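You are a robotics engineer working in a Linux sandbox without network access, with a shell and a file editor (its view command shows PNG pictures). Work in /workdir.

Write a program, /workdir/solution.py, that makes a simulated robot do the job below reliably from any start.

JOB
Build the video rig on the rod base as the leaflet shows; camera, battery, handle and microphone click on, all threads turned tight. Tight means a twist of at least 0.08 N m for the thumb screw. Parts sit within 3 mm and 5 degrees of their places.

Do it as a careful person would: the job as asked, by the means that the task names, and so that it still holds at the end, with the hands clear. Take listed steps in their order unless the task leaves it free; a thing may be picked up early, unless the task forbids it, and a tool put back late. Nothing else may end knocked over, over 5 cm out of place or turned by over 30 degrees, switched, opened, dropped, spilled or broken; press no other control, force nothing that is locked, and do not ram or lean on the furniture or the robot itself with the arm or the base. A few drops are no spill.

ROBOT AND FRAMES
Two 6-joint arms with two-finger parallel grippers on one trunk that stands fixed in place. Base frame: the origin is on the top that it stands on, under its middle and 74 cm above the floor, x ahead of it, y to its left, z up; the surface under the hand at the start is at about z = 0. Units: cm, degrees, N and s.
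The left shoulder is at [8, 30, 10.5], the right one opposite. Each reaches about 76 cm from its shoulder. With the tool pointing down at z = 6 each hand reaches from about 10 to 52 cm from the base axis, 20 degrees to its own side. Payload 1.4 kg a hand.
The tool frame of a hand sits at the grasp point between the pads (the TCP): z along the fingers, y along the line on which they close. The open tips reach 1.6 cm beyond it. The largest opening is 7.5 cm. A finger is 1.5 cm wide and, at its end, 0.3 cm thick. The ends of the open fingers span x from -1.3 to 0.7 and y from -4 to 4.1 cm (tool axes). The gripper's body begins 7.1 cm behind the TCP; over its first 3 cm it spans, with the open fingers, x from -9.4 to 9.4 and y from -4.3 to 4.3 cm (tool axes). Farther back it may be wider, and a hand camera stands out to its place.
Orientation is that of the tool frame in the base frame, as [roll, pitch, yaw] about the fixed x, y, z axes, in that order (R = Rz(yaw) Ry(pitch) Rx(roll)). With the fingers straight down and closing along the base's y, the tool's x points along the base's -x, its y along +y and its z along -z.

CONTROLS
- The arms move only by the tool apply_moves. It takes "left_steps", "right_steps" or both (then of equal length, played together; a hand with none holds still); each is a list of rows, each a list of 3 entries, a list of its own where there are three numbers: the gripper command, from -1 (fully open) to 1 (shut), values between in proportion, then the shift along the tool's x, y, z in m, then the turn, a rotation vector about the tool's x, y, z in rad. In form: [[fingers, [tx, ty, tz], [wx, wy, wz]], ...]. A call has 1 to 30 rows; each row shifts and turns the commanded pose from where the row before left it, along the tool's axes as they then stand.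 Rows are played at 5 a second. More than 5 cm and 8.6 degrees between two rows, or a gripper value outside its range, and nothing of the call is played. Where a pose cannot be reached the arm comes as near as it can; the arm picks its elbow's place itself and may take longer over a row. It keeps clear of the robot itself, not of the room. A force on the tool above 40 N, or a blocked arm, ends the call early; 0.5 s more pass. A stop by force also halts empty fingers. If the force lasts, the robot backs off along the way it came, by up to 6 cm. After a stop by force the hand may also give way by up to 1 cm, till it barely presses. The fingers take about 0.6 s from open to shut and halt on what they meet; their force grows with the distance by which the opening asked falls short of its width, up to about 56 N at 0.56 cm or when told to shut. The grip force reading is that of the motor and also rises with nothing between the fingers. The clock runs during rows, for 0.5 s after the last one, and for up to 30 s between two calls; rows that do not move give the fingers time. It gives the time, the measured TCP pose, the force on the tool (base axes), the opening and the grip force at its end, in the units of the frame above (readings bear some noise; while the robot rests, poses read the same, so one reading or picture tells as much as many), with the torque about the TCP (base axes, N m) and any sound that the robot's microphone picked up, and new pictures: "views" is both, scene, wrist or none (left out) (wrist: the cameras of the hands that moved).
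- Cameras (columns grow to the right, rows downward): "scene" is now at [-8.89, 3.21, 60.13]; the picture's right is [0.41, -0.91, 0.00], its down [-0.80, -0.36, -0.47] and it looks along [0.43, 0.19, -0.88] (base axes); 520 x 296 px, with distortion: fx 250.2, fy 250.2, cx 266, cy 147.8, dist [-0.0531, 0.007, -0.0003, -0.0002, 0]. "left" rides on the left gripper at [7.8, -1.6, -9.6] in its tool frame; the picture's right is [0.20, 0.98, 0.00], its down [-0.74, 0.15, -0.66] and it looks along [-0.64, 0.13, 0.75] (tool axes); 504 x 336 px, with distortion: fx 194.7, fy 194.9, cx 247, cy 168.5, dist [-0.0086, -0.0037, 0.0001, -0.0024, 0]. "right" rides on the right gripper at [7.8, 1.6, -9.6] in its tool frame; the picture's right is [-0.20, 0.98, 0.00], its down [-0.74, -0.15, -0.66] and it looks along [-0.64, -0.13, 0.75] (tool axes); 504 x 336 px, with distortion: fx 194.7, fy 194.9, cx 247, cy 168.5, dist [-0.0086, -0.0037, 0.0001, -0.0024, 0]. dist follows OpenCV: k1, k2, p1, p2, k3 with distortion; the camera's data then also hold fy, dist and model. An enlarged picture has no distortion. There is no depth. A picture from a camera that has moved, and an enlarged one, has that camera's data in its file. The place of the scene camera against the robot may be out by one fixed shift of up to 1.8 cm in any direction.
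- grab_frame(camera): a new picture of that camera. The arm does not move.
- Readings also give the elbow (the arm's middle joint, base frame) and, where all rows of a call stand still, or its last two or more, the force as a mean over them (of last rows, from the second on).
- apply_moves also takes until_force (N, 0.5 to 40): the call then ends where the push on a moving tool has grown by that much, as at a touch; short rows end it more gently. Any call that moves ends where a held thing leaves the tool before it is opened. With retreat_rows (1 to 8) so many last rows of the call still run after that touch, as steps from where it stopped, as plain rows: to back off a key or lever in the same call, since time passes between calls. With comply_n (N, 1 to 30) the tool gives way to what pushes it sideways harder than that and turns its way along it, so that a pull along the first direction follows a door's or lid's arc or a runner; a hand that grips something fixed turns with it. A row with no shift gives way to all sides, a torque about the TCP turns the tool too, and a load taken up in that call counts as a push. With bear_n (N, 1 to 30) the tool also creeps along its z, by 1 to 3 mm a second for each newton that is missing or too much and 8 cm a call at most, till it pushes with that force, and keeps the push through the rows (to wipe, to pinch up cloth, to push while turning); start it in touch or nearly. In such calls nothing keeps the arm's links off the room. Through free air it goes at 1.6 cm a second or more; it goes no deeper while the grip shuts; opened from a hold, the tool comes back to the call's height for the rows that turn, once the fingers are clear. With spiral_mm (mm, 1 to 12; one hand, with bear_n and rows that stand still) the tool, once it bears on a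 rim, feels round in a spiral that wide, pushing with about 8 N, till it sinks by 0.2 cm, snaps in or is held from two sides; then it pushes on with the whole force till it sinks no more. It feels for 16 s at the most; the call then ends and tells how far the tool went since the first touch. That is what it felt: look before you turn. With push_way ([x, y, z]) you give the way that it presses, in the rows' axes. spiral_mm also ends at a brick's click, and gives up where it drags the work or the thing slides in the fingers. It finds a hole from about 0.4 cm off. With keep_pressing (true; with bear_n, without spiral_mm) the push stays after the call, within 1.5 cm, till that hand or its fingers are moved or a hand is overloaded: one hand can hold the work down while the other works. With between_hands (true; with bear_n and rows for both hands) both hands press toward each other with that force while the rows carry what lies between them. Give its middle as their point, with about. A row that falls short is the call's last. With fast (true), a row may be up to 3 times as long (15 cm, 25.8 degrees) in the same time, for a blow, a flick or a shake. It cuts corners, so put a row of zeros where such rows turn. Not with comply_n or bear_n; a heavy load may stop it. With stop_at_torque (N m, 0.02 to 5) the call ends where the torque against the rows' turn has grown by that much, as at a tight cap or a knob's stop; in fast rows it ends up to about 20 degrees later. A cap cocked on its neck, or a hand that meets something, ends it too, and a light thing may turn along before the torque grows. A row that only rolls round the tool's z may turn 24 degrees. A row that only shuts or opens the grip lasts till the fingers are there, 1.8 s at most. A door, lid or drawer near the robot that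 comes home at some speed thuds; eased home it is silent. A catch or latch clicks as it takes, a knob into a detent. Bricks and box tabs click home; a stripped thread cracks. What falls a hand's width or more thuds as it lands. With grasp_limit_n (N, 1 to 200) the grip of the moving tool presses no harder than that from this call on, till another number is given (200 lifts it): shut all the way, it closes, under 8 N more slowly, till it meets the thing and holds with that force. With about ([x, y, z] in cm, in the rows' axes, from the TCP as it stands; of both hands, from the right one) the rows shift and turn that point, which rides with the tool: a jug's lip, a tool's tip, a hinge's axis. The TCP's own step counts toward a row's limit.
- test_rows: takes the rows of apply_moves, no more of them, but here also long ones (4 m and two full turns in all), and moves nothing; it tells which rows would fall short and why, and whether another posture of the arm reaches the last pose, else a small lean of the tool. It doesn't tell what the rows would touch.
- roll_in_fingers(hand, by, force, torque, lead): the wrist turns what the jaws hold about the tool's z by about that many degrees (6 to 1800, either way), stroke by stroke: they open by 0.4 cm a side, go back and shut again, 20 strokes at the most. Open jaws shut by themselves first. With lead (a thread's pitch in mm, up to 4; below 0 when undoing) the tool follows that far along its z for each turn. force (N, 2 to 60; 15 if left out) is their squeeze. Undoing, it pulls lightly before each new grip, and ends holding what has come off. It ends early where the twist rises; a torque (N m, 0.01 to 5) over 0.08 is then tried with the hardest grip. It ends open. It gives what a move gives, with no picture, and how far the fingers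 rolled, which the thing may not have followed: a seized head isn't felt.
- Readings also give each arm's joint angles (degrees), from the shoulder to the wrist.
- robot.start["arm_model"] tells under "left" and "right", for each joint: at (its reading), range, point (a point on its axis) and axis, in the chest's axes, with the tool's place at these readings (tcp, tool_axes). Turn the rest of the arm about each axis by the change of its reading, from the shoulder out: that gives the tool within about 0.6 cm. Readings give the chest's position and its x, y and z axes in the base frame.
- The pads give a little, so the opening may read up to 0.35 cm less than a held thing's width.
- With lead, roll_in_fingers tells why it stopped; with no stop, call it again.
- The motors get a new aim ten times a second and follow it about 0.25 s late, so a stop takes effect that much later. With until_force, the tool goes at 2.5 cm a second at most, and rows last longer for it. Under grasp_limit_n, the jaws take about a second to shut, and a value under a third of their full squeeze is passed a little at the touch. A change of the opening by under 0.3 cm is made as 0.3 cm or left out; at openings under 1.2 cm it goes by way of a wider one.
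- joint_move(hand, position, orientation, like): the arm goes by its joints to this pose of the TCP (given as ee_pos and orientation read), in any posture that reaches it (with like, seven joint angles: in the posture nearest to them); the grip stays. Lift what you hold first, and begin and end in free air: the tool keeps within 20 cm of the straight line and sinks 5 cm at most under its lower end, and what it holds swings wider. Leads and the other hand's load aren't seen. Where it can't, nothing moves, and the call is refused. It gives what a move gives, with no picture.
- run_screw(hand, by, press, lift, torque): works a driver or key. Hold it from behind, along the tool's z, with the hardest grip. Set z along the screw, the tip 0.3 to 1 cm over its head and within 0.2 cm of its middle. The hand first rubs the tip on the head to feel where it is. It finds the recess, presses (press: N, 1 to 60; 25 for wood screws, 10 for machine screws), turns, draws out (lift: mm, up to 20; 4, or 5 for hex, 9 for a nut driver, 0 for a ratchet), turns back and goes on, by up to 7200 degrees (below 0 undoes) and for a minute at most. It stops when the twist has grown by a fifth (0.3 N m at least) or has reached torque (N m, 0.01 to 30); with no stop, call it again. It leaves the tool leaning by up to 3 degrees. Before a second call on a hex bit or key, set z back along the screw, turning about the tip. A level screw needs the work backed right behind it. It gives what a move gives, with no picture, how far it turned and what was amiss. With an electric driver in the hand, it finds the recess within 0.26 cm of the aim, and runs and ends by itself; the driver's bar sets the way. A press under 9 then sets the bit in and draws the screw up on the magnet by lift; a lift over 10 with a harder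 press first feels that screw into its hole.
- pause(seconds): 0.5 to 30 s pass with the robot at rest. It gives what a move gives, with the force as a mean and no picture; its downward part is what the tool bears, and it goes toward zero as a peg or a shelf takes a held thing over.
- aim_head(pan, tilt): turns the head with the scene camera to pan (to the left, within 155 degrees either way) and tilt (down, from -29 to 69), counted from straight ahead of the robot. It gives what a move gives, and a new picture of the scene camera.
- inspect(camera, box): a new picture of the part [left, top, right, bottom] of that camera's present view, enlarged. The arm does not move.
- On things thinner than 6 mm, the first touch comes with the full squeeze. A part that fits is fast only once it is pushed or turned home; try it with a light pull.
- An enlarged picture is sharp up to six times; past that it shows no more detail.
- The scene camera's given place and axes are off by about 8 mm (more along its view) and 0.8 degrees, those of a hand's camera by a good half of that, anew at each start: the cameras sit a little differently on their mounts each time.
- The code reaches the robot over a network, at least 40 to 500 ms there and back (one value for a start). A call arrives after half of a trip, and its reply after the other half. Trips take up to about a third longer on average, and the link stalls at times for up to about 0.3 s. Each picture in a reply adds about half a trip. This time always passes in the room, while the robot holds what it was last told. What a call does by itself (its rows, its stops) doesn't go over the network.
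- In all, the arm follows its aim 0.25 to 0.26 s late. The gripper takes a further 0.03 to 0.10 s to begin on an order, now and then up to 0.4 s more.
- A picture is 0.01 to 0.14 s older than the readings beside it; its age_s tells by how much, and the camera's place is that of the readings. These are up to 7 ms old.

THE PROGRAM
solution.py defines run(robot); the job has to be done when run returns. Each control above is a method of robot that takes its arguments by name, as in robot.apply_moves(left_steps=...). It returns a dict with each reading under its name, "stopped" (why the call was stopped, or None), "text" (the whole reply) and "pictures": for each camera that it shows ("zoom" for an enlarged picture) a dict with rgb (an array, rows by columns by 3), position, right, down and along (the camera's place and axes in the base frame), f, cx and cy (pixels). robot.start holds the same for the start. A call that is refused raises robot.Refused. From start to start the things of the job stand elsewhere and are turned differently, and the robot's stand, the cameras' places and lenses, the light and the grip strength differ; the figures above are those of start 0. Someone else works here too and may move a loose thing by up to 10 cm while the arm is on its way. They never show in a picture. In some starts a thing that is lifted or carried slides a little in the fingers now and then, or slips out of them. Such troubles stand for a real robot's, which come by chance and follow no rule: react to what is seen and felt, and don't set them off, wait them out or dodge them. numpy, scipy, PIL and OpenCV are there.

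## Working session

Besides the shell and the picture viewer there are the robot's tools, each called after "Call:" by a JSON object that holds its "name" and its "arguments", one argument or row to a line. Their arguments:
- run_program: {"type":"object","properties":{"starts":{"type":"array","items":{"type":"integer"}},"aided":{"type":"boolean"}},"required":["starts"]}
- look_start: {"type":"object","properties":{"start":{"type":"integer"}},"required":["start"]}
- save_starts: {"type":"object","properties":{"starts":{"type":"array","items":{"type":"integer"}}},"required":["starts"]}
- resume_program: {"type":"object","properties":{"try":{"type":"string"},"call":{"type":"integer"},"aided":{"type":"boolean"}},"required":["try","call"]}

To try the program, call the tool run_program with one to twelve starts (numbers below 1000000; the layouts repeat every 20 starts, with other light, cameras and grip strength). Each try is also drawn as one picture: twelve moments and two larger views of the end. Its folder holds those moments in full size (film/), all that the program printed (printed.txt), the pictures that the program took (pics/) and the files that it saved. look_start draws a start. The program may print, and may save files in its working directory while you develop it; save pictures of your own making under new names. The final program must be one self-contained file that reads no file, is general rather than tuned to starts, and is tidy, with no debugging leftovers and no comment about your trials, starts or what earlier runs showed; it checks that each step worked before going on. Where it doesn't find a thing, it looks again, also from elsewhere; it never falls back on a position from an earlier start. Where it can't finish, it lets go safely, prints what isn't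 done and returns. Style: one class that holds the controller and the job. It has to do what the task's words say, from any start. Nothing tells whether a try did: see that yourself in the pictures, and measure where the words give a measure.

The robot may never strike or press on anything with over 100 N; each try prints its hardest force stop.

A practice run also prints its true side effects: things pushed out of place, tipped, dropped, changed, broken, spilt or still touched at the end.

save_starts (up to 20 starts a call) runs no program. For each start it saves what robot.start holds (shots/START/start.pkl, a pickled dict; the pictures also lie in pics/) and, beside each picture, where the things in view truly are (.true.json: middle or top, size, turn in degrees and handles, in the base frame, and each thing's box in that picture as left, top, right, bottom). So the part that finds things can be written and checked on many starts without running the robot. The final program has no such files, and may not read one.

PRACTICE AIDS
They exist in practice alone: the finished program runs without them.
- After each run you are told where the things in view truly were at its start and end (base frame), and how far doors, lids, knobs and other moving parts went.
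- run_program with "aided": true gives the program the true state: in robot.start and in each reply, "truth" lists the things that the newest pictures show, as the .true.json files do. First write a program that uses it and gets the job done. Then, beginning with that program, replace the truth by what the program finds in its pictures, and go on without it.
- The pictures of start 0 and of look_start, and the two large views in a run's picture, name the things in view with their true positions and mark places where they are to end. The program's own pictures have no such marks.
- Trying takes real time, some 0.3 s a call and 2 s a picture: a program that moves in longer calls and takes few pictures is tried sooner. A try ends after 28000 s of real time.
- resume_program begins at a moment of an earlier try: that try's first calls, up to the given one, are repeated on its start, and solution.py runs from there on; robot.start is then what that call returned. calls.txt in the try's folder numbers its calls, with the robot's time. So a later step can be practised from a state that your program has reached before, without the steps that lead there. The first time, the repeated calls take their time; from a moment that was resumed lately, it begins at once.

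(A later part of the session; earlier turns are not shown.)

```bash
cd /workdir; cat src/d_belief.py
```

```text
# ---------------------------------------------------------------- the controller

class RigBuilder:
    """Keeps one joint estimate of the arms, cameras and parts, and builds the rig with it."""

    def __init__(self, robot):
        self.robot = robot
        self.rng = np.random.default_rng(0)
        self.kinds = kinds_of_parts()
        self.bench, self.stand, self.keep_out = bench_shape(), stand_shape(), keep_out_shape()
        self.furniture = shape([part for part in self.bench.solids if part.colour != "board"], 5)
        self.building_room = shape([box(both(7), (-12, 27), (0, 20), "white")], 5)
        self.slots, self.parents, self.values, self.cov = {}, {}, {}, np.zeros((0, 0))
        self.parts, self.placed, self.mishaps, self.board, self.motors = {}, {}, {}, {}, {}
        self.lenses = dict(robot.start["pictures"])
        self.lag = {hand: np.zeros(6) for hand in HANDS}
        self.grip = {hand: -1.0 for hand in HANDS}
        self.margin = 4.0
        self.note(robot.start)
        self.add("stand", "bench", np.eye(4), spread([2, 2, 0.3], [0.8, 0.8, 2]))
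        for hand in HANDS:
            mount = inverse(self.tool_reading(hand)) @ make_view(self.lenses[hand]).given
            self.add(hand + " arm", "stand", np.zeros(6), np.radians(1.6) ** 2 * np.eye(6))
            self.add(hand, hand + " arm", np.eye(4), GIVE)
            self.add(hand + " camera", hand, mount, spread([0.3, 0.3, 0.7], 0.5))

    # ------------------------------------------------------------ the estimate

    def add(self, name, parent, value, cov):
        """Enter a pose on its parent, or an arm's joint offsets, in the estimate."""
        if name not in self.slots:
            self.slots[name] = slice(len(self.cov), len(self.cov) + 6)
            self.cov = np.pad(self.cov, (0, 6))
        slot = self.slots[name]
        self.cov[slot] = self.cov[:, slot] = 0
        self.cov[slot, slot] = cov
        self.parents[name], self.values[name] = parent, value

    def locate(self, name):
        """A pose in the world, and the rates at which the estimate's errors twist it."""
        if name == "bench":
            return np.eye(4), np.zeros((6, len(self.cov)))
        pose, rates = self.locate(self.parents[name])
        step, own = self.values[name], np.eye(6)
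        if step.ndim == 1:
            hand = name.split()[0]
            points, axes, step = skeleton(hand, self.joints(hand))
            own = np.vstack([(np.cross(axes, step[:3, 3] - points) @ step[:3, :3]).T, (axes @ step[:3, :3]).T])
        rates = adjoint(inverse(step)) @ rates
        rates[:, self.slots[name]] += own
        return pose @ step, rates

    def pose(self, name):
        return self.locate(name)[0]

    def relation(self, name, base):
        """One pose as seen from another, with its rates."""
        (pose, rates), (origin, origin_rates) = self.locate(name), self.locate(base)
        seen = inverse(origin) @ pose
        return seen, rates - adjoint(inverse(seen)) @ origin_rates

    def attach(self, name, parent):
        """From now on the part rides on another parent."""
        change = np.eye(len(self.cov))
        self.values[name], change[self.slots[name]] = self.relation(name, parent)
        self.cov = change @ self.cov @ change.T
        self.parents[name] = parent

    def doubt(self, name, shift, degrees):
        """Allow for a part having moved by about so much."""
        slot = self.slots[name]
        self.cov[slot, slot] += looseness(self.parts[name], self.pose(name), shift, degrees)

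    def absorb(self, rates, info, pull):
        """Take in a measurement of a twist, given in information form."""
        cross = self.cov @ rates.T
        gain = cross @ np.linalg.inv(np.eye(6) + info @ rates @ cross)
        change = gain @ pull
        self.cov -= gain @ info @ cross.T
        self.cov = (self.cov + self.cov.T) / 2
        for name, slot in self.slots.items():
            value = self.values[name]
            self.values[name] = value + change[slot] if value.ndim == 1 else value @ from_twist(change[slot])

    def ground(self, name):
        """Take in that a loose part neither floats nor sinks into what it lies on."""
        solids = self.model(name).solids
        points = np.vstack([part.points for part in solids])
        rounding = np.concatenate([np.full(len(part.points), part.rounding) for part in solids])
        for highest in (0.4, -0.02, -0.02, -0.02):
            pose, rates = self.locate(name)
            at = carry(pose, points)
            room = at[:, 2] - rounding - floor_height(at, -0.4)
            if room.min() > highest or room.min() < -0.6 or gaps(self.furniture, at, rounding, 0.3).min() < min(room.min(), 0.3):
                break
            rise = np.r_[pose[2, :3], np.cross(points[room.argmin()], pose[2, :3])]
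            self.absorb(rates, np.outer(rise, rise) / 0.03 ** 2, -rise * room.min() / 0.03 ** 2)

    def note(self, reply):
        """Take in the readings of a reply."""
        self.reply = reply
        for hand in HANDS:
            angles = np.radians(reply[hand + "_joint angles"])[[0, 1, 3, 4, 5, 6]] - [0, 0, 0, 0, np.pi / 2, 0]
            angles[[0, 4, 5]] *= -SIDE[hand]
            motors = (angles + solve_arm(hand, self.tool_reading(hand))) / 2
            if hand in self.slots:
                kept, slot = np.exp(-np.linalg.norm(motors - self.motors[hand]) / 0.5), self.slots[hand]
                self.values[hand] = from_twist(kept * to_twist(self.values[hand]))
                self.cov[slot] *= kept
                self.cov[:, slot] *= kept
                self.cov[slot, slot] += (1 - kept ** 2) * GIVE
            self.motors[hand] = motors
        return reply

    def tool_reading(self, hand):
        axes = Rotation.from_euler("xyz", self.reply[hand + "_orientation"], degrees=True).as_matrix()
        return frame(self.reply[hand + "_ee_pos"], axes)

    def opening(self, hand):
        return self.reply[hand + "_grip_width"]

    def joints(self, hand):
        """The true angles of an arm's joints."""
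        play = BACKLASH * np.clip(2 * self.lag[hand] / FRICTION_LAG, -1, 1)
        return self.motors[hand] + self.values[hand + " arm"] + sag(hand, self.motors[hand]) - play

    def joints_for(self, hand, tools, lean=0.0):
        """Joint angles for poses of the tool, which may lean outward by some degrees to reach them."""
        tools = inverse(self.values["stand"]) @ tools @ inverse(self.values[hand])
        joints, used = solve_arm(hand, tools), 0
        for _ in range(5 * (lean > 0)):
            used = np.clip(used + 0.3 * (joints[..., 3] - UPPER[3] + 0.02), 0, np.radians(lean))
            plane = turn(2, joints[..., 0])
            axes = plane @ turn(1, -used) @ np.swapaxes(plane, -1, -2) @ tools[..., :3, :3]
            joints = solve_arm(hand, frame(tools[..., :3, 3], axes))
        return joints

    def model(self, name):
        if name in HANDS:
            return fingers_shape(self.opening(name))
        return self.bench if name == "bench" else self.parts[name].model

    def held(self, hand):
        return next((name for name in self.parts if self.parents[name] == hand), None)

    def loose(self):
        return [name for name in self.parts if self.parents[name] == "bench" and name not in self.placed.values()]

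    # ------------------------------------------------------------ seeing

    def take(self, camera, points=None, zoom=6.0):
        """A picture of a camera, enlarged around points of the world if there are any."""
        if points is None:
            picture = self.robot.grab_frame(camera=camera)["pictures"][camera]
        else:
            lens = self.lenses[camera]
            size = np.array(np.shape(lens["rgb"])[1::-1])
            seen = carry(inverse(self.pose(camera + " camera")), points)
            rays = (seen[:, :2] / np.maximum(seen[:, 2:], 1)).clip(-1.5, 1.5)
            square = np.sum(rays ** 2, 1, keepdims=True)
            bent = rays * (1 + lens["dist"][0] * square + lens["dist"][1] * square ** 2)
            pixels = (lens["f"] * bent + [lens["cx"], lens["cy"]]).clip(0, size)
            half = size / 2 * np.clip(np.max(1.15 * np.ptp(pixels, axis=0) / size), 1 / zoom, 0.98)
            middle = np.clip((pixels.min(0) + pixels.max(0)) / 2, half + 1, size - half - 1)
            edges = [int(round(edge)) for edge in np.r_[middle - half, middle + half]]
            picture = self.robot.inspect(camera=camera, box=edges)["pictures"]["zoom"]
        view = make_view(picture)
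        view.camera, view.board = camera, self.board.get(camera)
        return view

    def balls(self, hand):
        """The balls of an arm and its hand in the world, as they stand now."""
        arm, arm_radii, _ = arm_balls(hand, self.joints(hand))
        middles, radii = hand_balls(hand, self.opening(hand))
        return np.vstack([carry(self.values["stand"], arm), carry(self.pose(hand), middles)]), np.r_[arm_radii, radii]

    def screen(self, camera, name):
        """A test for which points, in a camera's frame, lie behind the arms or behind other things."""
        eye = self.pose(camera + " camera")
        middles, radii = (np.concatenate(column) for column in zip(*map(self.balls, HANDS)))
        middles = carry(inverse(eye), middles)
        reach = np.linalg.norm(middles, axis=1)
        radii = radii + 0.05 + 0.004 * reach
        ahead = (reach > 6) & (name not in HANDS)
        middles, radii, reach = middles[ahead], radii[ahead], reach[ahead]
        others = [(self.model(other), inverse(self.pose(other)) @ eye) for other in ["bench", *self.parts] if other != name]

        def blocked(points):
            rays, distance = unit(points), np.linalg.norm(points, axis=1)
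            along = rays @ middles.T
            inside = radii ** 2 - reach ** 2 + along ** 2
            out = np.any((inside > 0) & (along > 0) & (along - np.sqrt(inside.clip(0)) < distance[:, None]), 1)
            for model, into in others:
                out |= hidden(model, into[:3, 3], carry(into, points - 0.25 * rays), None, 0.05)
            return out
        return blocked

    def observe(self, view, name, least=0.6, tries=1):
        """Fit a known thing to a picture and, if it shows well enough, take that in."""
        seen, rates = self.relation(name, view.camera + " camera")
        model, blocked = self.model(name), self.screen(view.camera, name)
        cov = rates @ self.cov @ rates.T + about_middle(model, seen, 0.05, 0.3)
        fits = [track(view, model, seen, cov, self.rng, blocked) for _ in range(tries)]
        fit = max((fit for fit in fits if fit), key=lambda fit: fit.support - fit.surprise, default=None)
        if fit is None or fit.count < 20 or fit.share < least or fit.surprise > 30:
            return None
        soften = np.linalg.inv(np.eye(6) + fit.info @ about_middle(model, seen, 0.02, 0.1))
        self.absorb(rates, soften @ fit.info, soften @ (fit.info @ fit.twist + fit.pull))
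        return fit

    def shows(self, camera, name):
        """The share of a part's near side that a camera can see."""
        seen, model = self.relation(name, camera + " camera")[0], self.model(name)
        points = carry(seen, facing(model, inverse(seen)[:3, 3]).at)
        view = SimpleNamespace(f=self.lenses[camera]["f"], size=np.array(np.shape(self.lenses[camera]["rgb"])[1::-1]))
        view.centre = view.size / 2
        return float(np.mean(in_picture(view, project(view, points)) & ~self.screen(camera, name)(points)))

    def outline_of(self, name, grow=0.0):
        points = carry(self.pose(name), self.model(name).points)
        return np.vstack([points + grow * way for way in (X, -X, Y, -Y)])

    def learn_board(self, view):
        """Take the board's colour in this camera as the reference for all other colours."""
        points = carry(inverse(self.pose(view.camera + " camera")), corners(np.arange(-9, 20), np.arange(-34, 48), 0.85))
        points = points[in_picture(view, project(view, points))]
        column, row = project(view, points[~self.screen(view.camera, None)(points)]).astype(int).T
        view.board = self.board[view.camera] = np.median(view.image[row, column], 0)

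    # ------------------------------------------------------------ finding things

    def aim_head(self, pan, tilt):
        before = self.lenses["scene"]
        self.lenses["scene"] = self.note(self.robot.aim_head(pan=pan, tilt=tilt))["pictures"]["scene"]
        view = make_view(self.lenses["scene"])
        error = inverse(make_view(before).given) @ self.values["scene camera"] if "scene camera" in self.slots else np.eye(4)
        self.add("scene camera", "stand", view.given @ error, spread(1.3, 0.9))
        view.camera = "scene"
        return view

    def tiles(self):
        """Two enlarged scene pictures that cover the work area."""
        return [self.take("scene", corners((-12, 22), both(19, y), 2), 2.0) for y in (-15, 29)]

    def find_bench(self):
        spots = corners(np.arange(14, 48, 0.6), np.arange(-48, 48, 0.6), 0)
        for pan, tilt in ((0, 55), (-20, 52), (20, 52)):
            view = self.aim_head(pan, tilt)
            pixels = project(view, carry(inverse(view.given), spots))
            column, row = pixels[in_picture(view, pixels)].astype(int).T
            colours = view.image[row, column]
            warmth = np.log((colours[:, 1] + 20) / (colours[:, 2] + 20))
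            view.board = np.median(colours[warmth > np.percentile(warmth, 60)], 0)
            fits = [track(view, self.bench, inverse(view.given) @ pose, spread(1.3, [1, 1, 2]), self.rng)
                    for _, pose in 2 * guesses(view, view.given, self.bench, 0, [-Z], spots[:, :2], lambda at: 0 * at[:, 0], 2)]
            fit = max((fit for fit in fits if fit), key=lambda fit: fit.support, default=None)
            if fit is None or fit.share < 0.45:
                continue
            found = view.given @ fit.pose
            self.values["stand"] = inverse(frame(found[:3, 3] * [1, 1, 0], turn(2, np.arctan2(found[1, 0], found[0, 0]))))
            self.values["scene camera"] = inverse(fit.pose @ self.values["stand"])
            views = self.tiles()
            if all([self.observe(tile, "bench", 0.45, 2) for tile in views]):
                self.learn_board(view)
                return
        raise RuntimeError("the rod base was not found")

    def mask_known(self, view):
        """Rule out the colours of what has been found already, where it lies in the picture."""
        view.colours = None
        maps, back = colour_maps(view), inverse(self.pose(view.camera + " camera"))
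        for hand in HANDS:
            middles, radii = self.balls(hand)
            for middle, radius in zip(carry(back, middles), radii):
                if middle[2] > 6:
                    for colour in LOOK_ALIKES[1]:
                        cv2.circle(maps[COLOURS.index(colour)], tuple(project(view, middle).astype(int).tolist()),
                                   int(view.f * radius / middle[2]), 0.1, -1)
        for model, pose in [(self.stand, self.values["stand"])] + self.obstacles()[2:]:
            seen = back @ pose
            for part in model.solids:
                points = carry(seen, part.points + part.rounding * np.sign(part.points - part.middle))
                if points[:, 2].min() > 2:
                    rim = cv2.convexHull(np.round(project(view, points)).astype(np.int32))
                    for colour in next(group for group in LOOK_ALIKES if part.colour in group):
                        cv2.fillConvexPoly(maps[COLOURS.index(colour)], rim, 0.1)

    def clashes(self, kind, pose):
        """Whether a part at this pose would lie inside something else."""
        points = carry(pose, kind.hull)
        return any(np.mean(gaps(model, carry(inverse(at), points), np.zeros(len(points)), 0.1) < -0.3) > 0.25
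                   for model, at in self.obstacles() if model is not self.keep_out or kind is not self.kinds["screw"])

    def identify(self, view, name, near, reach):
        """Look for a part within reach of a point of the world, and enter it if it is clearly there."""
        kind, eye = self.kinds[PARTS[name]], self.pose(view.camera + " camera")
        self.mask_known(view)
        steps = np.arange(-reach, reach + 0.1, 0.3)
        poses = [pose for _, pose in guesses(view, eye, kind.model, kind.key, kind.rests + kind.falls,
                                             corners(steps, steps, 0)[:, :2] + near[:2], floor_height, 10)
                 if not self.clashes(kind, pose)]
        poses = [(pose, RESTING, 1.0) for pose in poses]
        poses += [(seat, SEATED, 1.2) for seat in SEATS.get(PARTS[name], []) if np.linalg.norm(seat[:2, 3] - near[:2]) < reach + 2]
        blocked, best = self.screen(view.camera, name), (0, None, None)
        for pose, play, bonus in poses:
            fit = track(view, kind.model, inverse(eye) @ pose, looseness(kind, pose, *play), self.rng, blocked)
            if fit is not None and fit.count > 25 and fit.share > 0.74:
                colour = colour_match(view, kind.model, fit.pose, blocked)
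                if colour > (0.35 if PARTS[name] == "rod" else 0.5) and bonus * fit.support * colour ** 2 > best[0]:
                    best = bonus * fit.support * colour ** 2, eye @ fit.pose, play
        if best[1] is None:
            return False
        self.add(name, "bench", best[1], looseness(kind, best[1], *best[2]))
        self.parts[name] = kind
        self.observe(view, name)
        if best[2] is RESTING:
            self.ground(name)
        return True

    def search(self, views, names):
        """Look for parts all over some pictures, and check each likely place in an enlarged one."""
        spots = corners(np.arange(-26, 28, 0.4), np.arange(-48, 60, 0.4), 0)[:, :2]
        for name in names:
            kind, likely = self.kinds[PARTS[name]], []
            for view in views:
                view.board = self.board[view.camera]
                self.mask_known(view)
                eye, blocked = self.pose(view.camera + " camera"), self.screen(view.camera, name)
                likely += [(score, pose, view.camera) for score, pose in
                           guesses(view, eye, kind.model, kind.key, kind.rests + kind.falls, spots, floor_height, 6)
                           if not self.clashes(kind, pose)]
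                likely += [(0.9 * colour_match(view, kind.model, inverse(eye) @ seat, blocked) ** 2, seat, view.camera)
                           for seat in SEATS.get(PARTS[name], [])]
            tried = []
            for score, pose, camera in sorted(likely, key=lambda entry: -entry[0]):
                near = carry(pose, kind.model.solids[kind.key].middle[None])[0]
                if score < 0.1 or len(tried) == 5 or any(np.linalg.norm(near - other) < 2 for other in tried):
                    continue
                tried.append(near)
                zoom = self.take(camera, carry(pose, 1.3 * (kind.model.points - kind.model.middle) + kind.model.middle),
                                 6.0 if camera == "scene" else 3.0)
                if self.identify(zoom, name, near, min(3.0, 0.6 * kind.model.radius + 0.3)):
                    break

    def missing(self):
        return [name for name in PARTS if name not in self.parts]
```

```bash
cd /workdir; cat src/e_move.py src/g_hands.py src/h_job.py
```

```text
    # ------------------------------------------------------------ moving

    def obstacles(self, skip=()):
        fixed = [(self.stand, self.values["stand"]), (self.keep_out, np.eye(4)), (self.furniture, np.eye(4))]
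        return fixed + [(kind.model, self.pose(name)) for name, kind in self.parts.items() if name not in skip]

    def room(self, hand, joints, opening, skip=(), load=None, cap=1.0, other_arm=True):
        """The least room around an arm, its hand and the points of its load, for each posture."""
        arm, arm_radii, tools = arm_balls(hand, joints)
        arm, tools = carry(self.values["stand"], arm), self.values["stand"] @ tools @ self.values[hand]
        middles, radii = hand_balls(hand, opening)
        points, radii = carry(tools, middles), radii + 0.12 * np.minimum(radii, 3)
        if load is not None:
            points, radii = np.concatenate([points, carry(tools, load)], 1), np.r_[radii, np.zeros(len(load))]
        coarse = (radii > 1) | (np.arange(len(radii)) % 8 == 0)
        between = np.linalg.norm(points[:, coarse, None] - arm[:, None, :10], axis=3)
        least = (between - radii[coarse, None] - arm_radii[:10]).min((1, 2))
        points = np.concatenate([points, arm[:, 3:]], 1)
        radii = np.broadcast_to(np.r_[radii, arm_radii[3:] + 0.3], points.shape[:2])
        room = np.minimum(points[..., 2] - radii - floor_height(points), cap)
        if other_arm:
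            others, other_radii = self.balls(HANDS[hand == "left"])
            near = cdist(points.reshape(-1, 3), others[other_radii > 3]).min(1).reshape(room.shape) < 20
            room[near] = np.minimum(room[near], (cdist(points[near], others) - other_radii).min(1) - radii[near])
        for model, pose in self.obstacles([*skip, self.held(hand)] if other_arm else skip):
            near = np.sum((points - carry(pose, model.middle[None])[0]) ** 2, 2) < (model.radius + radii + cap) ** 2
            room[near] = np.minimum(room[near], gaps(model, carry(inverse(pose), points[near]), radii[near], cap))
        return np.minimum(room.min(1), least)

    def load(self, hand):
        name = self.held(hand)
        return None if name is None else carry(self.values[name], self.parts[name].hull)

    def route(self, hand, goal):
        """Postures that lead to a goal clear of everything."""
        ends, load = np.array([self.joints(hand), goal]), self.load(hand)
        end_tools = skeleton(hand, ends)[2]

        def room(joints):
            return self.room(hand, joints, self.opening(hand), (), load, self.margin + 0.1)
        allowed = np.minimum(0.7 * room(ends), room(ends) - 0.05)

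        def free(joints):
            distance, angle = apart(skeleton(hand, joints)[2][:, None], end_tools)
            return room(joints) >= np.minimum((allowed + 0.12 * (distance + angle / 8)).min(1), self.margin)
        blend, height = self.rng.uniform(-0.15, 1.15, (250, 1)).clip(0, 1), self.rng.uniform(0, 1.2, (250, 1))
        nodes = ends[0] + blend * (ends[1] - ends[0])
        nodes = nodes + height * (raised(nodes) - nodes) + 0.2 * self.rng.standard_normal(nodes.shape)
        lifted = [solve_arm(hand, shifted(end_tools @ frame(-back * Z), up * Z))
                  for back, up in ((0, 3), (3, 0), (6, 0), (0, 7), (4, 4), (0, 12))]
        nodes = np.vstack([*lifted, raised(ends), nodes]).clip(LOWER, UPPER)
        wrist = skeleton(hand, nodes)[0][:, 4] - [6, 30 * SIDE[hand], 0]
        nodes = np.vstack([ends, nodes[free(nodes) & (wrist[:, 0] * np.cos(nodes[:, 0]) + wrist[:, 1] * np.sin(nodes[:, 0]) > 8)]])
        costs = np.linalg.norm((nodes[:, None] - nodes) * [1, 1, 0.8, 0.5, 0.5, 0.3], axis=2) + 0.1
        checked = set()
        for _ in range(400):
            before = dijkstra(costs, indices=1, return_predecessors=True)[1]
            path = [0]
            while before[path[-1]] >= 0:
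                path.append(before[path[-1]])
            if path[-1] != 1:
                break
            for a, b in set(zip(path, path[1:])) - checked:
                if not free(np.linspace(nodes[a], nodes[b], int(40 * costs[a, b]))).all():
                    costs[a, b] = costs[b, a] = 0
                    break
                checked.add((a, b))
            else:
                return nodes[path]
        raise RuntimeError(f"no clear way for the {hand} arm")

    def rows(self, hand, path, insist=False):
        """Rows that take the arm through true postures against its friction, and the motors' last aim."""
        lag, anchor = self.lag[hand], self.joints(hand)
        aims = [self.motors[hand] + lag]
        for joints in path:
            moving, way = np.abs(joints - anchor) > np.radians(0.03), np.sign(joints - anchor)
            lag = np.where(moving, way * np.maximum(FRICTION_LAG, insist * way * lag), lag)
            anchor = np.where(moving, joints, anchor)
            motors = anchor - self.values[hand + " arm"]
            aims.append(motors - sag(hand, motors) + lag + BACKLASH * np.clip(2 * lag / FRICTION_LAG, -1, 1))
        tools = skeleton(hand, np.array(aims))[2]
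        steps = to_twist(inverse(tools[:-1]) @ tools[1:])
        return [[self.grip[hand], (step[:3] / 100).tolist(), step[3:].tolist()] for step in steps], aims[-1], np.sign(lag)

    def play(self, hand, rows, aim, way=None, **options):
        """Play rows; gives why they were stopped, or None. Joints that ran freely trail by their friction alone."""
        before = self.motors[hand]
        stopped = self.note(self.robot.apply_moves(**{hand + "_steps": rows}, **options))["stopped"]
        lag = aim - self.motors[hand]
        if way is not None:
            ran = np.abs(self.motors[hand] - before) > np.radians(0.15)
            lag = np.where(ran, way * FRICTION_LAG, lag.clip(-2.2 * FRICTION_LAG, 2.2 * FRICTION_LAG))
        self.lag[hand] = np.zeros(6) if stopped else lag
        return stopped

    def drive(self, hand, path, insist=False):
        for piece in np.array_split(path, -(-len(path) // 30)):
            stopped = self.play(hand, *self.rows(hand, piece, insist))
            if stopped:
                raise RuntimeError(f"the {hand} arm was stopped: {stopped}")

    def glide(self, hand, postures):
        """Go through postures by the joints, easing in and out of each leg."""
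        path = []
        for a, b in zip(postures, postures[1:]):
            tools = skeleton(hand, np.linspace(a, b, 21))[2]
            distance, angle = apart(tools[:-1], tools[1:])
            shares = np.linspace(0, 1, int(20 * 1.5 * max(distance.max() / 4, angle.max() / 7)) + 3)[1:, None]
            path += list(a + (3 * shares ** 2 - 2 * shares ** 3) * (b - a))
        self.drive(hand, np.array(path))

    def travel(self, hand, joints):
        """Go to a posture through free air, with the other arm out of the way."""
        if self.held(HANDS[hand == "left"]) is None:
            self.park(HANDS[hand == "left"])
        self.glide(hand, self.route(hand, joints))

    def park(self, hand):
        if np.abs(self.joints(hand) - parked(hand)).max() > 0.2:
            self.glide(hand, self.route(hand, parked(hand)))

    def line(self, hand, tool, step, lean=0.0):
        """Postures along the straight way to a pose of the tool."""
        now = self.pose(hand)
        distance, angle = apart(now, tool)
        shares = np.linspace(0, 1, int(max(distance, angle / 4) / step) + 2)[1:, None]
        path = self.joints_for(hand, now @ from_twist(shares * to_twist(inverse(now) @ tool)), lean)
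        if leeway(path).min() < -4:
            raise RuntimeError(f"out of the {hand} arm's reach")
        return path

    def slide(self, hand, tool, step=0.8, lean=0.0):
        self.drive(hand, self.line(hand, tool, step, lean))

    def within_reach(self, hand, tool, lean):
        return self.values["stand"] @ skeleton(hand, self.joints_for(hand, tool, lean))[2] @ self.values[hand]

    def settle(self, hand, tool, tolerance=0.06, points=np.zeros((1, 3))):
        """Nudge the joints till these points of the tool are where they should be."""
        for _ in range(6):
            if np.linalg.norm(carry(self.pose(hand), points) - carry(tool, points), axis=1).max() < tolerance:
                break
            self.drive(hand, self.joints_for(hand, tool[None]), insist=True)

    def set_fingers(self, hand, opening, **options):
        self.grip[hand] = float(np.clip(1 - 2 * opening / WIDEST, -1, 1))
        return self.play(hand, [[self.grip[hand], [0, 0, 0], [0, 0, 0]]], self.motors[hand] + self.lag[hand], **options)

    def peer(self, hand, point, reach, toward=None, avoid=()):
        """Bring a hand's camera to look at a point from about this far, and give the posture."""
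        yaw, lean, side = np.radians(corners(np.arange(-180, 180, 15), np.arange(-45, 61, 15), (-25, 0, 25))).T
        tools = frame(axes=turn(2, yaw) @ turn(1, np.pi - lean) @ turn(0, side))
        mount = self.values[hand + " camera"]
        gaze = unit(mount[:3, 2] - 0.3 * mount[:3, 1])
        tools[:, :3, 3] = point - tools[:, :3, :3] @ (mount[:3, 3] + reach * gaze)
        joints = self.joints_for(hand, tools)
        tools, joints = tools[leeway(joints) > 3], joints[leeway(joints) > 3]
        costs = 4 * np.linalg.norm(tools[:, :3, :3] @ gaze - (-Z if toward is None else unit(toward)), axis=1)
        costs += 0.3 * np.linalg.norm(joints - self.joints(hand), axis=1)
        for other in avoid:
            costs += 6 * np.exp(-np.linalg.norm(joints - other, axis=1))
        costs[self.room(hand, joints, self.opening(hand), (), self.load(hand), 5.0) < self.margin + 0.5] = np.inf
        if not np.isfinite(costs).any():
            return None
        self.travel(hand, joints[costs.argmin()])
        return joints[costs.argmin()]

    def calibrate(self, hand):
        """Learn the arm's errors from looks at the rod base in different postures."""
        used, seen = [], 0
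        for point, reach in (((2, 6, 3), 32), ((0, 0, 3), 27), ((6, 8, 2), 26), ((0, -3, 3), 25), ((0, 5, 3), 24),
                             ((3, 3, 3), 30), ((5, 0, 3), 28), ((0, 0, 3), 34)):
            joints = self.peer(hand, np.array(point) + 3 * SIDE[hand] * Y, reach, None, used)
            if joints is None:
                continue
            used.append(joints)
            view = self.take(hand)
            if self.observe(view, "bench", 0.55, 1 if seen else 4):
                seen += 1
                self.observe(view, hand, 0.6, 2)
                self.learn_board(view)
                if seen == 5:
                    return
        if seen < 2:
            raise RuntimeError(f"the {hand} hand's camera did not find the rod base")

    # ------------------------------------------------------------ taking and leaving

    def regard(self, camera, name, *others):
        """Look closely at a part and at what is around it; tells whether the part was seen."""
        view = self.take(camera, self.outline_of(name, 2.0), 6.0 if camera == "scene" else 3.0)
        for other in others:
            self.observe(view, other)
        return self.observe(view, name, tries=2) is not None

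    def pick(self, name, move):
        """Take a part from where it lies or from the other hand."""
        hand, kind, giver = move.hand, self.parts[name], self.parents[name]

        def tool(back):
            return self.pose(name) @ move.grasp @ frame(-back * Z)
        self.set_fingers(hand, kind.opening(move.width))
        self.travel(hand, self.joints_for(hand, tool(APPROACH), 16))
        for back in (2.0, 0.0):
            self.doubt(name, 0.1, 1.0)
            if not self.regard(hand, name, "bench"):
                raise RuntimeError(f"the {name} is not where it was")
            self.slide(hand, self.within_reach(hand, tool(back), 8), 0.6, 16)
        self.settle(hand, self.within_reach(hand, tool(0), 8), 0.1)
        self.set_fingers(hand, 0)
        if abs(self.opening(hand) + 0.1 - move.width) > 0.3 + 0.05 * move.width:
            raise RuntimeError(f"the fingers did not close on the {name}")
        self.attach(name, hand)
        offset = to_twist(self.values[name] @ move.grasp) * [1, 0, 1, 0, 1, 0]
        self.add(name, hand, from_twist(offset) @ inverse(move.grasp), looseness(kind, np.eye(4), 0.12, 2.5))
        if giver in HANDS:
            self.let_go(giver)
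        else:
            self.slide(hand, shifted(self.pose(hand), self.lift(name)), 0.6, 16)

    def let_go(self, hand, clearance=1.1):
        """Open the fingers and draw them back."""
        self.set_fingers(hand, self.opening(hand) + clearance)
        self.slide(hand, self.pose(hand) @ frame(-APPROACH * Z), 0.8, 16)

    def line_up(self, name, hand, place, turned):
        """Bring a held part right before a place, going by both cameras."""
        def tool(gap):
            return shifted(self.pose(place.carrier) @ place.offset @ turned, place.way + (gap - 1) * unit(place.way)) @ inverse(self.values[name])
        self.travel(hand, self.joints_for(hand, tool(1.5)))
        self.doubt(name, 0.15, 2.5)
        for gap in (0.9, 0.3):
            self.observe(self.take(hand), "bench")
            for camera in (hand, "scene"):
                self.regard(camera, name, *{"bench", place.carrier})
            self.slide(hand, tool(gap), 0.4)
        points = self.parts[name].model.points
        ahead = points @ (place.way @ self.pose(name)[:3, :3])
        self.settle(hand, tool(0.3), 0.05, carry(self.values[name], points[ahead < ahead.min() + 0.3]))
        return tool

    def goal(self, step):
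        kind, carrier, at, way = STEPS[step]
        place = make_place(self.pose(carrier) @ frame(at), way + unit(way), True, steepness=-0.999 if kind == "screw" else 0.5)
        place.carrier, place.offset = carrier, frame(at)
        return place

    # ------------------------------------------------------------ the job

    def prepare(self):
        """Clear the view, find everything and learn the arms' errors."""
        for hand in HANDS:
            now = self.joints(hand)
            self.glide(hand, [now, raised(now), raised(parked(hand)), parked(hand)])
        self.find_bench()
        self.search(self.tiles(), self.missing())
        for hand in HANDS:
            self.calibrate(hand)
        self.margin = 1.5
```

```bash
cd /workdir; cat src/f_plan.py; cat dev/hooks.py dev/x2.py dev/build.py dev/ov.py
```

```text
    # ------------------------------------------------------------ planning

    def price(self, kind, place, grasps):
        """What each hand, spin and grasp costs at a place, going by the arms' reach and the room over the table."""
        tools = place.pose @ kind.spins[:, None] @ grasps.poses
        place.reach, place.room = np.full((2, 2) + tools.shape[:2], np.inf)
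        place.checked = False
        for side, hand in enumerate(HANDS):
            spins, which = np.nonzero(tools[..., 2, 2] < place.steepness)
            left = np.full(len(spins), np.inf)
            for back, way, lean in ((0, 0, place.lean), (APPROACH, 0, 2 * place.lean), (0, 1, 2 * place.lean)):
                at = shifted(tools[spins, which] @ frame(-back * Z), way * place.way)
                left = np.minimum(left, leeway(self.joints_for(hand, at, lean)))
                spins, which, left = spins[left > 0], which[left > 0], left[left > 0]
            short = -leeway(self.joints_for(hand, tools[spins, which])).clip(max=0)
            middles, radii = hand_balls(hand, kind.opening(grasps.widths[which]))
            points = carry(tools[spins, which], middles)
            place.room[side, spins, which] = np.min(points[..., 2] - radii - floor_height(points), 1, initial=0.5)
            place.reach[side, spins, which] = 3 / (left + 3) + 0.5 * (1 + tools[spins, which, 2, 2]) + 0.15 * short + place.cost

    def check_room(self, name, place, grasps, skip):
        """Measure how close the arm comes to all other things at a place."""
        place.checked = True
        for side, hand in enumerate(HANDS):
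            spins, which = np.nonzero(np.isfinite(place_costs(place)[side]))
            for first in range(0, len(spins), 60):
                some = spins[first:first + 60], which[first:first + 60]
                tools, widths = place.pose @ self.parts[name].spins[some[0]] @ grasps.poses[some[1]], grasps.widths[some[1]]
                poses = [tools @ frame(-back * APPROACH * Z) for back in (0, 0.4, 1)]
                poses += [shifted(tools, share * place.way) for share in (0.5, 1)]
                openings = np.concatenate(3 * [self.parts[name].opening(widths)] + 2 * [widths])
                room = self.room(hand, self.joints_for(hand, np.vstack(poses), 2 * place.lean), openings, [name, *skip], None, 0.5, False)
                place.room[side][some] = room.reshape(5, -1).min(0)

    def crowding(self, kind, pose, obstacles, cap):
        """The room between a part at a pose and each obstacle, up to a cap."""
        points = carry(pose, kind.hull)
        return np.array([gaps(model, carry(inverse(at), points), np.zeros(len(points)), cap).min()
                         if np.linalg.norm(carry(at, model.middle[None]) - points[0]) < model.radius + 2 * kind.model.radius + cap
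                         else cap for model, at in obstacles])

    def free_places(self, name, final=False):
        """Places on the board and the table, away from the rig, where a part could be set down."""
        kind, obstacles = self.parts[name], self.obstacles([name]) + [(self.building_room, np.eye(4))]
        spots = corners(np.arange(-17, 19, 1.5), np.arange(-33, 47, 1.5), 0)
        radius = min(kind.model.radius, 4.5)
        spots = spots[np.ptp(floor_height(spots[:, None] + circle((0, 0, 0), 0.8 * radius, 2, 12)), axis=1) == 0]
        room = np.min([gaps(model, carry(inverse(pose), spots + 1.5 * Z), np.zeros(len(spots)), 12) for model, pose in obstacles], 0)
        if final:
            room[np.linalg.norm(spots - self.pose(name)[:3, 3], axis=1) < 8] = 0
        places = []
        while room.max() > radius + 1 and len(places) < 300:
            spot = spots[room.argmax()]
            room[np.linalg.norm(spots - spot, axis=1) < 8] = 0
            for down, yaw in itertools.product(kind.rests, np.radians(np.arange(0, 360, 30))):
                axes = turn(2, yaw) @ Rotation.align_vectors([-Z], [down])[0].as_matrix()
                position = (spot - axes @ kind.model.middle) * [1, 1, 0] + (floor_height(spot) - lowest(kind.model, axes)) * Z
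                if self.crowding(kind, frame(position, axes), obstacles, 1.5).min() >= 1.5:
                    places.append(make_place(frame(position, axes), 3 * Z, final, kind.unsteady * (down @ Z < -0.9)))
        return places

    def seats(self, name):
        """The part's holders that are free."""
        return [make_place(seat, 2.5 * Z, seat=True) for seat in SEATS.get(PARTS[name], [])
                if self.crowding(self.parts[name], seat, self.obstacles([name])[3:], 0.5).min(initial=1) >= 0.5]

    def plan(self, name, goals, skip=()):
        """The cheapest moves that bring a part to one of its goals, with a new grasp on the way where needed."""
        kind, holder = self.parts[name], self.parents[name]
        grasps = SimpleNamespace(poses=kind.grasps, widths=kind.widths, costs=kind.costs + self.mishaps.get(name, 0), pairs={})
        if holder in HANDS:
            grasps.poses = np.vstack([kind.grasps, inverse(self.values[name])[None]])
            grasps.widths, grasps.costs = np.r_[kind.widths, self.opening(holder)], np.r_[grasps.costs, 9]
        start = make_place(self.pose(name), self.lift(name), lean=8)
        self.price(kind, start, grasps)
        if holder in HANDS:
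            start.reach[:], start.room[:], start.checked = np.inf, 0.5, True
            start.reach[HANDS.index(holder), 0, -1] = -9
        places, best = [start], None
        for more in (lambda: goals + self.seats(name), lambda: self.free_places(name)):
            for place in more():
                self.price(kind, place, grasps)
                places.append(place)
            best = self.cheapest(name, places, grasps, skip)
            if best and best[-1].total < REGRASP * (min(len(best), 2) + 2) or np.isinf(place_costs(start)).all():
                break
        return best

    def cheapest(self, name, places, grasps, skip):
        """The best chain of moves from the first place to a final one; room is checked only where it leads.

        The graph's nodes are the places and then the holds: each grasp in the left hand, then in the right.
        """
        spins, count, size = self.parts[name].spins, len(places), len(grasps.poses)
        final = np.flatnonzero([place.final for place in places])
        costs = np.array([place_costs(place).min(1).ravel() for place in places])
        taking = np.tile(grasps.costs, 2) + REGRASP
        while len(final):
            at, hold = np.nonzero(np.isfinite(costs))
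            back = at > 0
            graph = csr_matrix((np.r_[costs[at, hold] + taking[hold], costs[at, hold][back]],
                                (np.r_[at, count + hold[back]], np.r_[count + hold, at[back]])), (count + 2 * size,) * 2)
            so_far, before = dijkstra(graph, indices=0, return_predecessors=True)
            to_go, after, _ = dijkstra(graph.T, indices=final, return_predecessors=True, min_only=True)
            passing = self.best_handover(name, grasps, so_far[count:], (to_go[count:] + taking), to_go[0])
            if passing is None and np.isinf(to_go[0]):
                break
            chain = [0] if passing is None else [count + passing.giving, count + passing.taking]
            while before[chain[0]] >= 0:
                chain.insert(0, before[chain[0]])
            while after[chain[-1]] >= 0:
                chain.append(after[chain[-1]])
            unchecked = [node for node in chain if node < count and not places[node].checked]
            for node in unchecked:
                self.check_room(name, places[node], grasps, skip)
                costs[node] = place_costs(places[node]).min(1).ravel()
            if unchecked:
                continue
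            moves = []
            for origin, hold, end in zip(chain, chain[1:], chain[2:]):
                if hold >= count:
                    side, which = divmod(hold - count, size)
                    spin = [spins[place_costs(places[node])[side, :, which].argmin()] if node < count else passing.spin
                            for node in (origin, end)]
                    moves.append(SimpleNamespace(hand=HANDS[side], which=which, grasp=spin[0] @ grasps.poses[which],
                                                 width=grasps.widths[which], to=places[end] if end < count else None,
                                                 turn=spin[1] @ inverse(spin[0]), total=passing.total if passing else to_go[0]))
            return moves
        return None

    def best_handover(self, name, grasps, so_far, to_go, bound):
        """The cheapest way to pass a part from hand to hand, if it beats a bound."""
        spins, size = self.parts[name].spins, len(grasps.poses)
        spins = spins[::max(1, len(spins) // 8)]
        offers = []
        for side in (0, 1):
            gives, takes = (first * size + np.argsort(costs[first * size:][:size])[:120]
                            for first, costs in ((side, so_far), (1 - side, to_go)))
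            give, take, spin = (grid.ravel() for grid in np.meshgrid(gives, takes, np.arange(len(spins))))
            facing_each_other = np.einsum("ni,nij,nj->n", grasps.poses[give % size, :3, 2], spins[spin, :3, :3],
                                          grasps.poses[take % size, :3, 2])
            least = so_far[give] + to_go[take] + HANDOVER + 1.5 * (facing_each_other + 0.5).clip(0)
            offers.append(np.c_[least, give, take, spin][(facing_each_other < 0.5) & (least < bound)])
        offers, best = np.vstack(offers), None
        for least, *key in offers[np.argsort(offers[:, 0])[:6000]]:
            if least > bound - 0.3:
                break
            give, take, spin = key = tuple(map(int, key))
            giver, a, b = HANDS[give // size], grasps.poses[give % size], spins[spin] @ grasps.poses[take % size]
            if key not in grasps.pairs:
                grasps.pairs[key] = [room_between(giver, a, b, self.parts[name].opening(grasps.widths[[give % size, take % size]])), None]
            room = grasps.pairs[key][0]
            total = least + 0.5 / min(room, 0.8) - 0.625 if room > 0.15 else np.inf
            if total < bound and grasps.pairs[key][1] is None:
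                grasps.pairs[key][1] = self.meeting(name, giver, a, b) is not None
            if total < bound and grasps.pairs[key][1]:
                bound, best = total, SimpleNamespace(giving=give, taking=take, spin=spins[spin], total=total)
        return best

    def meeting(self, name, giver, giving, taking):
        """The giver's posture in which the other hand best comes at a part, given both grasps."""
        kind, hands = self.parts[name], (giver, HANDS[giver == "left"])
        rng = np.random.default_rng(0)
        axes = Rotation.random(8000, rng).as_matrix()
        middles = carry(self.values["stand"], rng.uniform((17, -18, 12), (45, 18, 32), (len(axes), 3)))
        poses = frame(middles - axes @ kind.model.middle, axes)
        left = np.full(len(poses), np.inf)
        for hand, grasp, back in [(hand, grasp, back) for back in (0, APPROACH) for hand, grasp in zip(hands, (giving, taking))]:
            left = np.minimum(left, leeway(self.joints_for(hand, poses @ grasp @ frame(-back * Z))))
            poses, left = poses[left > 3], left[left > 3]
        costs = 20 / (left + 5) + 0.04 * carry(poses, kind.model.middle[None])[:, 0, 2]
        for pose in poses[np.argsort(costs)[:25]]:
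            joints = [self.joints_for(hand, pose @ grasp @ frame(-np.outer((0, APPROACH), Z))) for hand, grasp in zip(hands, (giving, taking))]
            (first, first_radii, _), (second, second_radii, _) = map(arm_balls, hands, joints)
            between = np.linalg.norm(first[0][:, None] - second[0], axis=2) - first_radii[:, None] - second_radii
            if between.min() > 2 and all(self.room(hand, at, WIDEST, [name], carry(inverse(grasp), kind.hull), 2.0, False).min() >= 2
                                         for hand, at, grasp in zip(hands, joints, (giving, taking))):
                return joints[0][0]
        return None

    def lift(self, name):
        """The way that a part has to be lifted to come clear."""
        return 3.0 * Z

    def in_the_way(self, name, goal):
        """The loose parts that a part would run into on its way to a goal."""
        others = [other for other in self.loose() if other != name]
        room = [self.crowding(self.parts[name], shifted(goal.pose, share * goal.way),
                              [(self.model(other), self.values[other]) for other in others], 1.0) for share in (0, 0.5, 1.1)]
        return [other for other, least in zip(others, np.min(room, 0)) if least < 0.6]

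    def neighbours(self, name, goal):
        """The loose parts that are near a part or its goal, the nearest first."""
        others = [other for other in self.loose() if other != name]
        room = np.min([self.crowding(self.parts[name], pose, [(self.model(other), self.values[other]) for other in others], 10)
                       for pose in (self.pose(name), goal.pose, shifted(goal.pose, goal.way))], 0)
        return [others[index] for index in np.argsort(room) if room[index] < 10]
import pickle, os, time, sys, glob
np.set_printoptions(suppress=True, linewidth=170, precision=2)
class Tap:
    def __init__(s, robot):
        s.r, s.n, s.log, s.start, s.Refused, s.truth, s.pics = robot, 0, [], robot.start, robot.Refused, {}, 0
        s.keep(robot.start)
    def keep(s, r):
        for t in r.get('truth') or []:
            if 'centre' in t: s.truth.setdefault(t['name'], []).append(t)
    def __getattr__(s, name):
        def call(**k):
            r = getattr(s.r, name)(**k); s.n += 1; s.pics += len(r.get('pictures') or {})
            s.log.append((s.n, name, k, {a: b for a, b in r.items() if a not in ('pictures',)}))
            s.keep(r); s.last = r
            return r
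        return call
def overlay(view, items, label, size=420):
    im = np.uint8(255 * (view.image.clip(0, 255) / 255) ** .7)
    im = cv2.resize(im, None, fx=2, fy=2, interpolation=cv2.INTER_CUBIC)[..., ::-1].copy()
    for px, f in items:
        for p, k in zip(px, f):
            cv2.circle(im, tuple(np.int32(((p + .5) * 2 - .5) * 8)), 10, (255, 255, 0) if k < 0 else (0, 255, 0) if k > .5 else (255, 0, 255), -1, cv2.LINE_AA, 3)
    cv2.putText(im, label[:70], (4, 22), 0, .7, (255, 0, 0), 2, cv2.LINE_AA)
    return im
class Dev(RigBuilder):
    verbose = 1
    def __init__(s, robot, resume=None):
        tap = Tap(robot); os.makedirs('ov', exist_ok=True); os.makedirs('ck', exist_ok=True)
        s.out = open('log.txt', 'w', buffering=1); s.t0 = time.time()
        if resume:
            d = pickle.load(open(resume, 'rb')); tap.n = d.pop('n'); s.__dict__.update(d); s.robot = tap
            s.kinds = kinds_of_parts(); s.parts = {n: s.kinds[PARTS[n]] for n in s.parts}
            s.bench, s.stand, s.keep_out = bench_shape(), stand_shape(), keep_out_shape()
            s.furniture = shape([p for p in s.bench.solids if p.colour != "board"], 5); s.building_room = shape([box(both(7), (-12, 27), (0, 20), "white")], 5)
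        else: RigBuilder.__init__(s, tap)
    def log(s, *a): print(f"[{s.robot.n} {s.reply['t']:.0f}s {time.time()-s.t0:.0f}r]", *a, file=s.out)
    def checkpoint(s, tag):
        d = {k: v for k, v in s.__dict__.items() if k not in ('robot', 'kinds', 'bench', 'stand', 'keep_out', 'furniture', 'building_room', 'out', 't0')}
        d['parts'] = list(s.parts); d['n'] = s.robot.n
        pickle.dump(d, open(f'ck/{s.robot.n}.pkl', 'wb')); s.log('CHECKPOINT', tag)
    def truth(s, word):
        return [(t['centre'], t['yaw'], t['tilt']) for t in s.robot.last.get('truth') or [] if word in t['name']]
    def finish_log(s):
        pickle.dump(s.robot.log, open('calls.pkl', 'wb')); s.log('END pics', s.robot.pics)
    def take(s, *a, **k):
        v = RigBuilder.take(s, *a, **k); v.n = s.robot.n; v.items = []; v.label = f'{v.n} {v.camera}'; return v
    def observe(s, view, name, *a, **k):
        cam = view.camera + ' camera'; before = s.relation(name, cam)[0]; m = s.model(name)
        fit = RigBuilder.observe(s, view, name, *a, **k)
        after = s.relation(name, cam)[0]
        d = np.linalg.norm(carry(after, m.middle[None]) - carry(before, m.middle[None]))
        if not hasattr(view, 'items'): view.items = []; view.n = s.robot.n; view.label = ''
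        if fit:
            pc = pieces_in_view(view, m, after, s.screen(view.camera, name)); off = np.abs(np.sum((project(view, carry(after, fit.pieces.at)) - project(view, carry(fit.pose, fit.pieces.at))) * fit.pieces.normal, 1)).mean()
            s.log(f'  see {view.camera}:{name} share {fit.share:.2f} n {fit.count} surprise {fit.surprise:.1f} moved {d:.2f}cm {apart(before, after)[1]:.1f}deg off {off:.1f}px')
            view.items.append((project(view, carry(after, fit.pieces.at)), fit.found))
        else:
            pc = pieces_in_view(view, m, after, s.screen(view.camera, name))
            s.log(f'  see {view.camera}:{name} FAILED n {len(pc.at)}'); view.items.append((pc.pixel, np.full(len(pc.at), -1)))
        view.label += f' {name}' + ('' if fit else '!')
        cv2.imwrite(f'ov/{view.n:04d}.jpg', overlay(view, view.items, view.label))
        return fit
    def identify(s, view, name, near, reach):
        ok = RigBuilder.identify(s, view, name, near, reach)
        s.log('identify', name, np.array(near), ok, to_twist(s.pose(name)) if ok else '')
        if not ok: cv2.imwrite(f'ov/{view.n:04d}.jpg', overlay(view, [], f'{view.n} no {name}'))
        return ok
    def play(s, hand, rows, aim, way=None, **o):
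        st = RigBuilder.play(s, hand, rows, aim, way, **o); r = s.reply
        extra = [l for l in r['text'].split('\n') if not l.startswith(('t:', 'left_', 'right_', 'chest', 'head', 'left joints', 'right joints'))]
        if s.verbose > 1 or st or o or extra or way is None: s.log('  play', hand, len(rows), o, 'lag', np.degrees(aim - s.motors[hand]), 'F', r[hand + '_contact_force'], 'w', r[hand + '_grip_width'], st, extra)
        return st
    def settle(s, hand, tool, tolerance=0.06, points=np.zeros((1, 3))):
        n = s.robot.n; err = lambda: np.linalg.norm(carry(s.pose(hand), points) - carry(tool, points), axis=1).max(); e0 = err()
        RigBuilder.settle(s, hand, tool, tolerance, points); s.log(f'  settle {e0:.2f}->{err():.2f} in {s.robot.n-n}')
    def route(s, hand, goal):
        t = time.time(); p = RigBuilder.route(s, hand, goal); s.log(f'  route {hand} {len(p)} nodes {time.time()-t:.1f}s to', np.degrees(goal).round()); return p
    def plan(s, name, *a, **k):
        t = time.time(); p = RigBuilder.plan(s, name, *a, **k)
        s.log(f'PLAN {name} {time.time()-t:.1f}s', show_plan(s, name, p)); return p
def show_plan(j, name, p):
    if not p: return 'FAIL'
    lean = lambda T: int(np.degrees(np.arccos(-T[2, 2])))
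    return f'{lean(j.pose(name) @ p[0].grasp)}>' + ' '.join(m.hand[0] + ('H' if m.to is None else ('' if m.to.final else 'S' if m.to.seat else 'T') + str(lean(m.to.pose @ m.turn @ m.grasp))) for m in p) + f':{p[0].total-REGRASP*len(p):.1f}'
def run(robot):
    j=Dev(robot)
    try:
        j.prepare(); j.checkpoint('prepared')
        print('missing',j.missing())
        goal=j.goal('far rod');name=min(('rod 1','rod 2'),key=lambda n:apart(j.pose(n),goal.pose)[0])
        j.log('in way',j.in_the_way(name,goal))
        m=j.plan(name,[goal])[0];j.pick(name,m);j.checkpoint('picked')
        m=j.plan(name,[goal])[0];h=m.hand
        tool=j.line_up(name,h,goal,m.turn);j.checkpoint('lined up');j.verbose=2
        for gap in np.arange(-.2,-7,-.6):
            j.slide(h,tool(gap),.3);j.log(gap,to_twist(j.pose(name)))
            if j.pose(name)[1,3]>goal.pose[1,3]+5.5+gap+.6: break
        j.regard(h,name,'bench');j.regard('scene',name,'bench');j.log(to_twist(j.pose(name)))
        j.attach(name,'bench');j.let_go(h);j.doubt(name,.2,2);j.regard(h,name,'bench');j.log(to_twist(j.pose(name)))
    finally: j.finish_log()
import sys,glob
s=''.join(open(f).read() for f in sorted(glob.glob('/workdir/src/[a-z]_*.py')))
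open('/workdir/dev/core.py','w').write(s)
if sys.argv[1:]==['final']: open('/workdir/solution.py','w').write(s)
elif sys.argv[1:]: open('/workdir/solution.py','w').write(s+'\n\n'+open('/workdir/dev/hooks.py').read()+'\n'+open('/workdir/dev/'+sys.argv[1]).read())
import sys,glob,cv2,numpy as np
run=glob.glob(f'/workdir/runs/{sys.argv[1]}*')[0];a=sys.argv[2:]
fs=sorted(glob.glob(run+'/ov/*.jpg'));num=lambda f:int(f[-8:-4])
sel=[]
for x in a:
    if '-' in x: lo,hi=map(int,x.split('-'));sel+=[f for f in fs if lo<=num(f)<=hi]
    else: sel+=[f for f in fs if num(f)==int(x)]
n=len(sel);cols=1 if n==1 else 2 if n<=4 else 3 if n<=9 else 4;w=min(1040,1500//cols);h=w*2//3
M=np.zeros((h*((n+cols-1)//cols),w*cols,3),np.uint8)
for k,f in enumerate(sel):
    i=cv2.imread(f);s=min(w/i.shape[1],h/i.shape[0]);i=cv2.resize(i,None,fx=s,fy=s,interpolation=cv2.INTER_AREA)[:h,:w];M[k//cols*h:k//cols*h+i.shape[0],k%cols*w:k%cols*w+i.shape[1]]=i
cv2.imwrite('/tmp/ov.png',M);print(n,'pictures')
```

```bash
cd /workdir; python3 dev/build.py x2.py; ls pics runs/023_start4 runs/012_start14 | head -60; ls pics | wc -l
```

```text
pics:

runs/012_start14:
calls.txt
film
film.png
log.json
pics
printed.txt
solution.py

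runs/023_start4:
calls.pkl
calls.txt
ck
film
film.png
log.txt
ov
pics
printed.txt
solution.py
0
```

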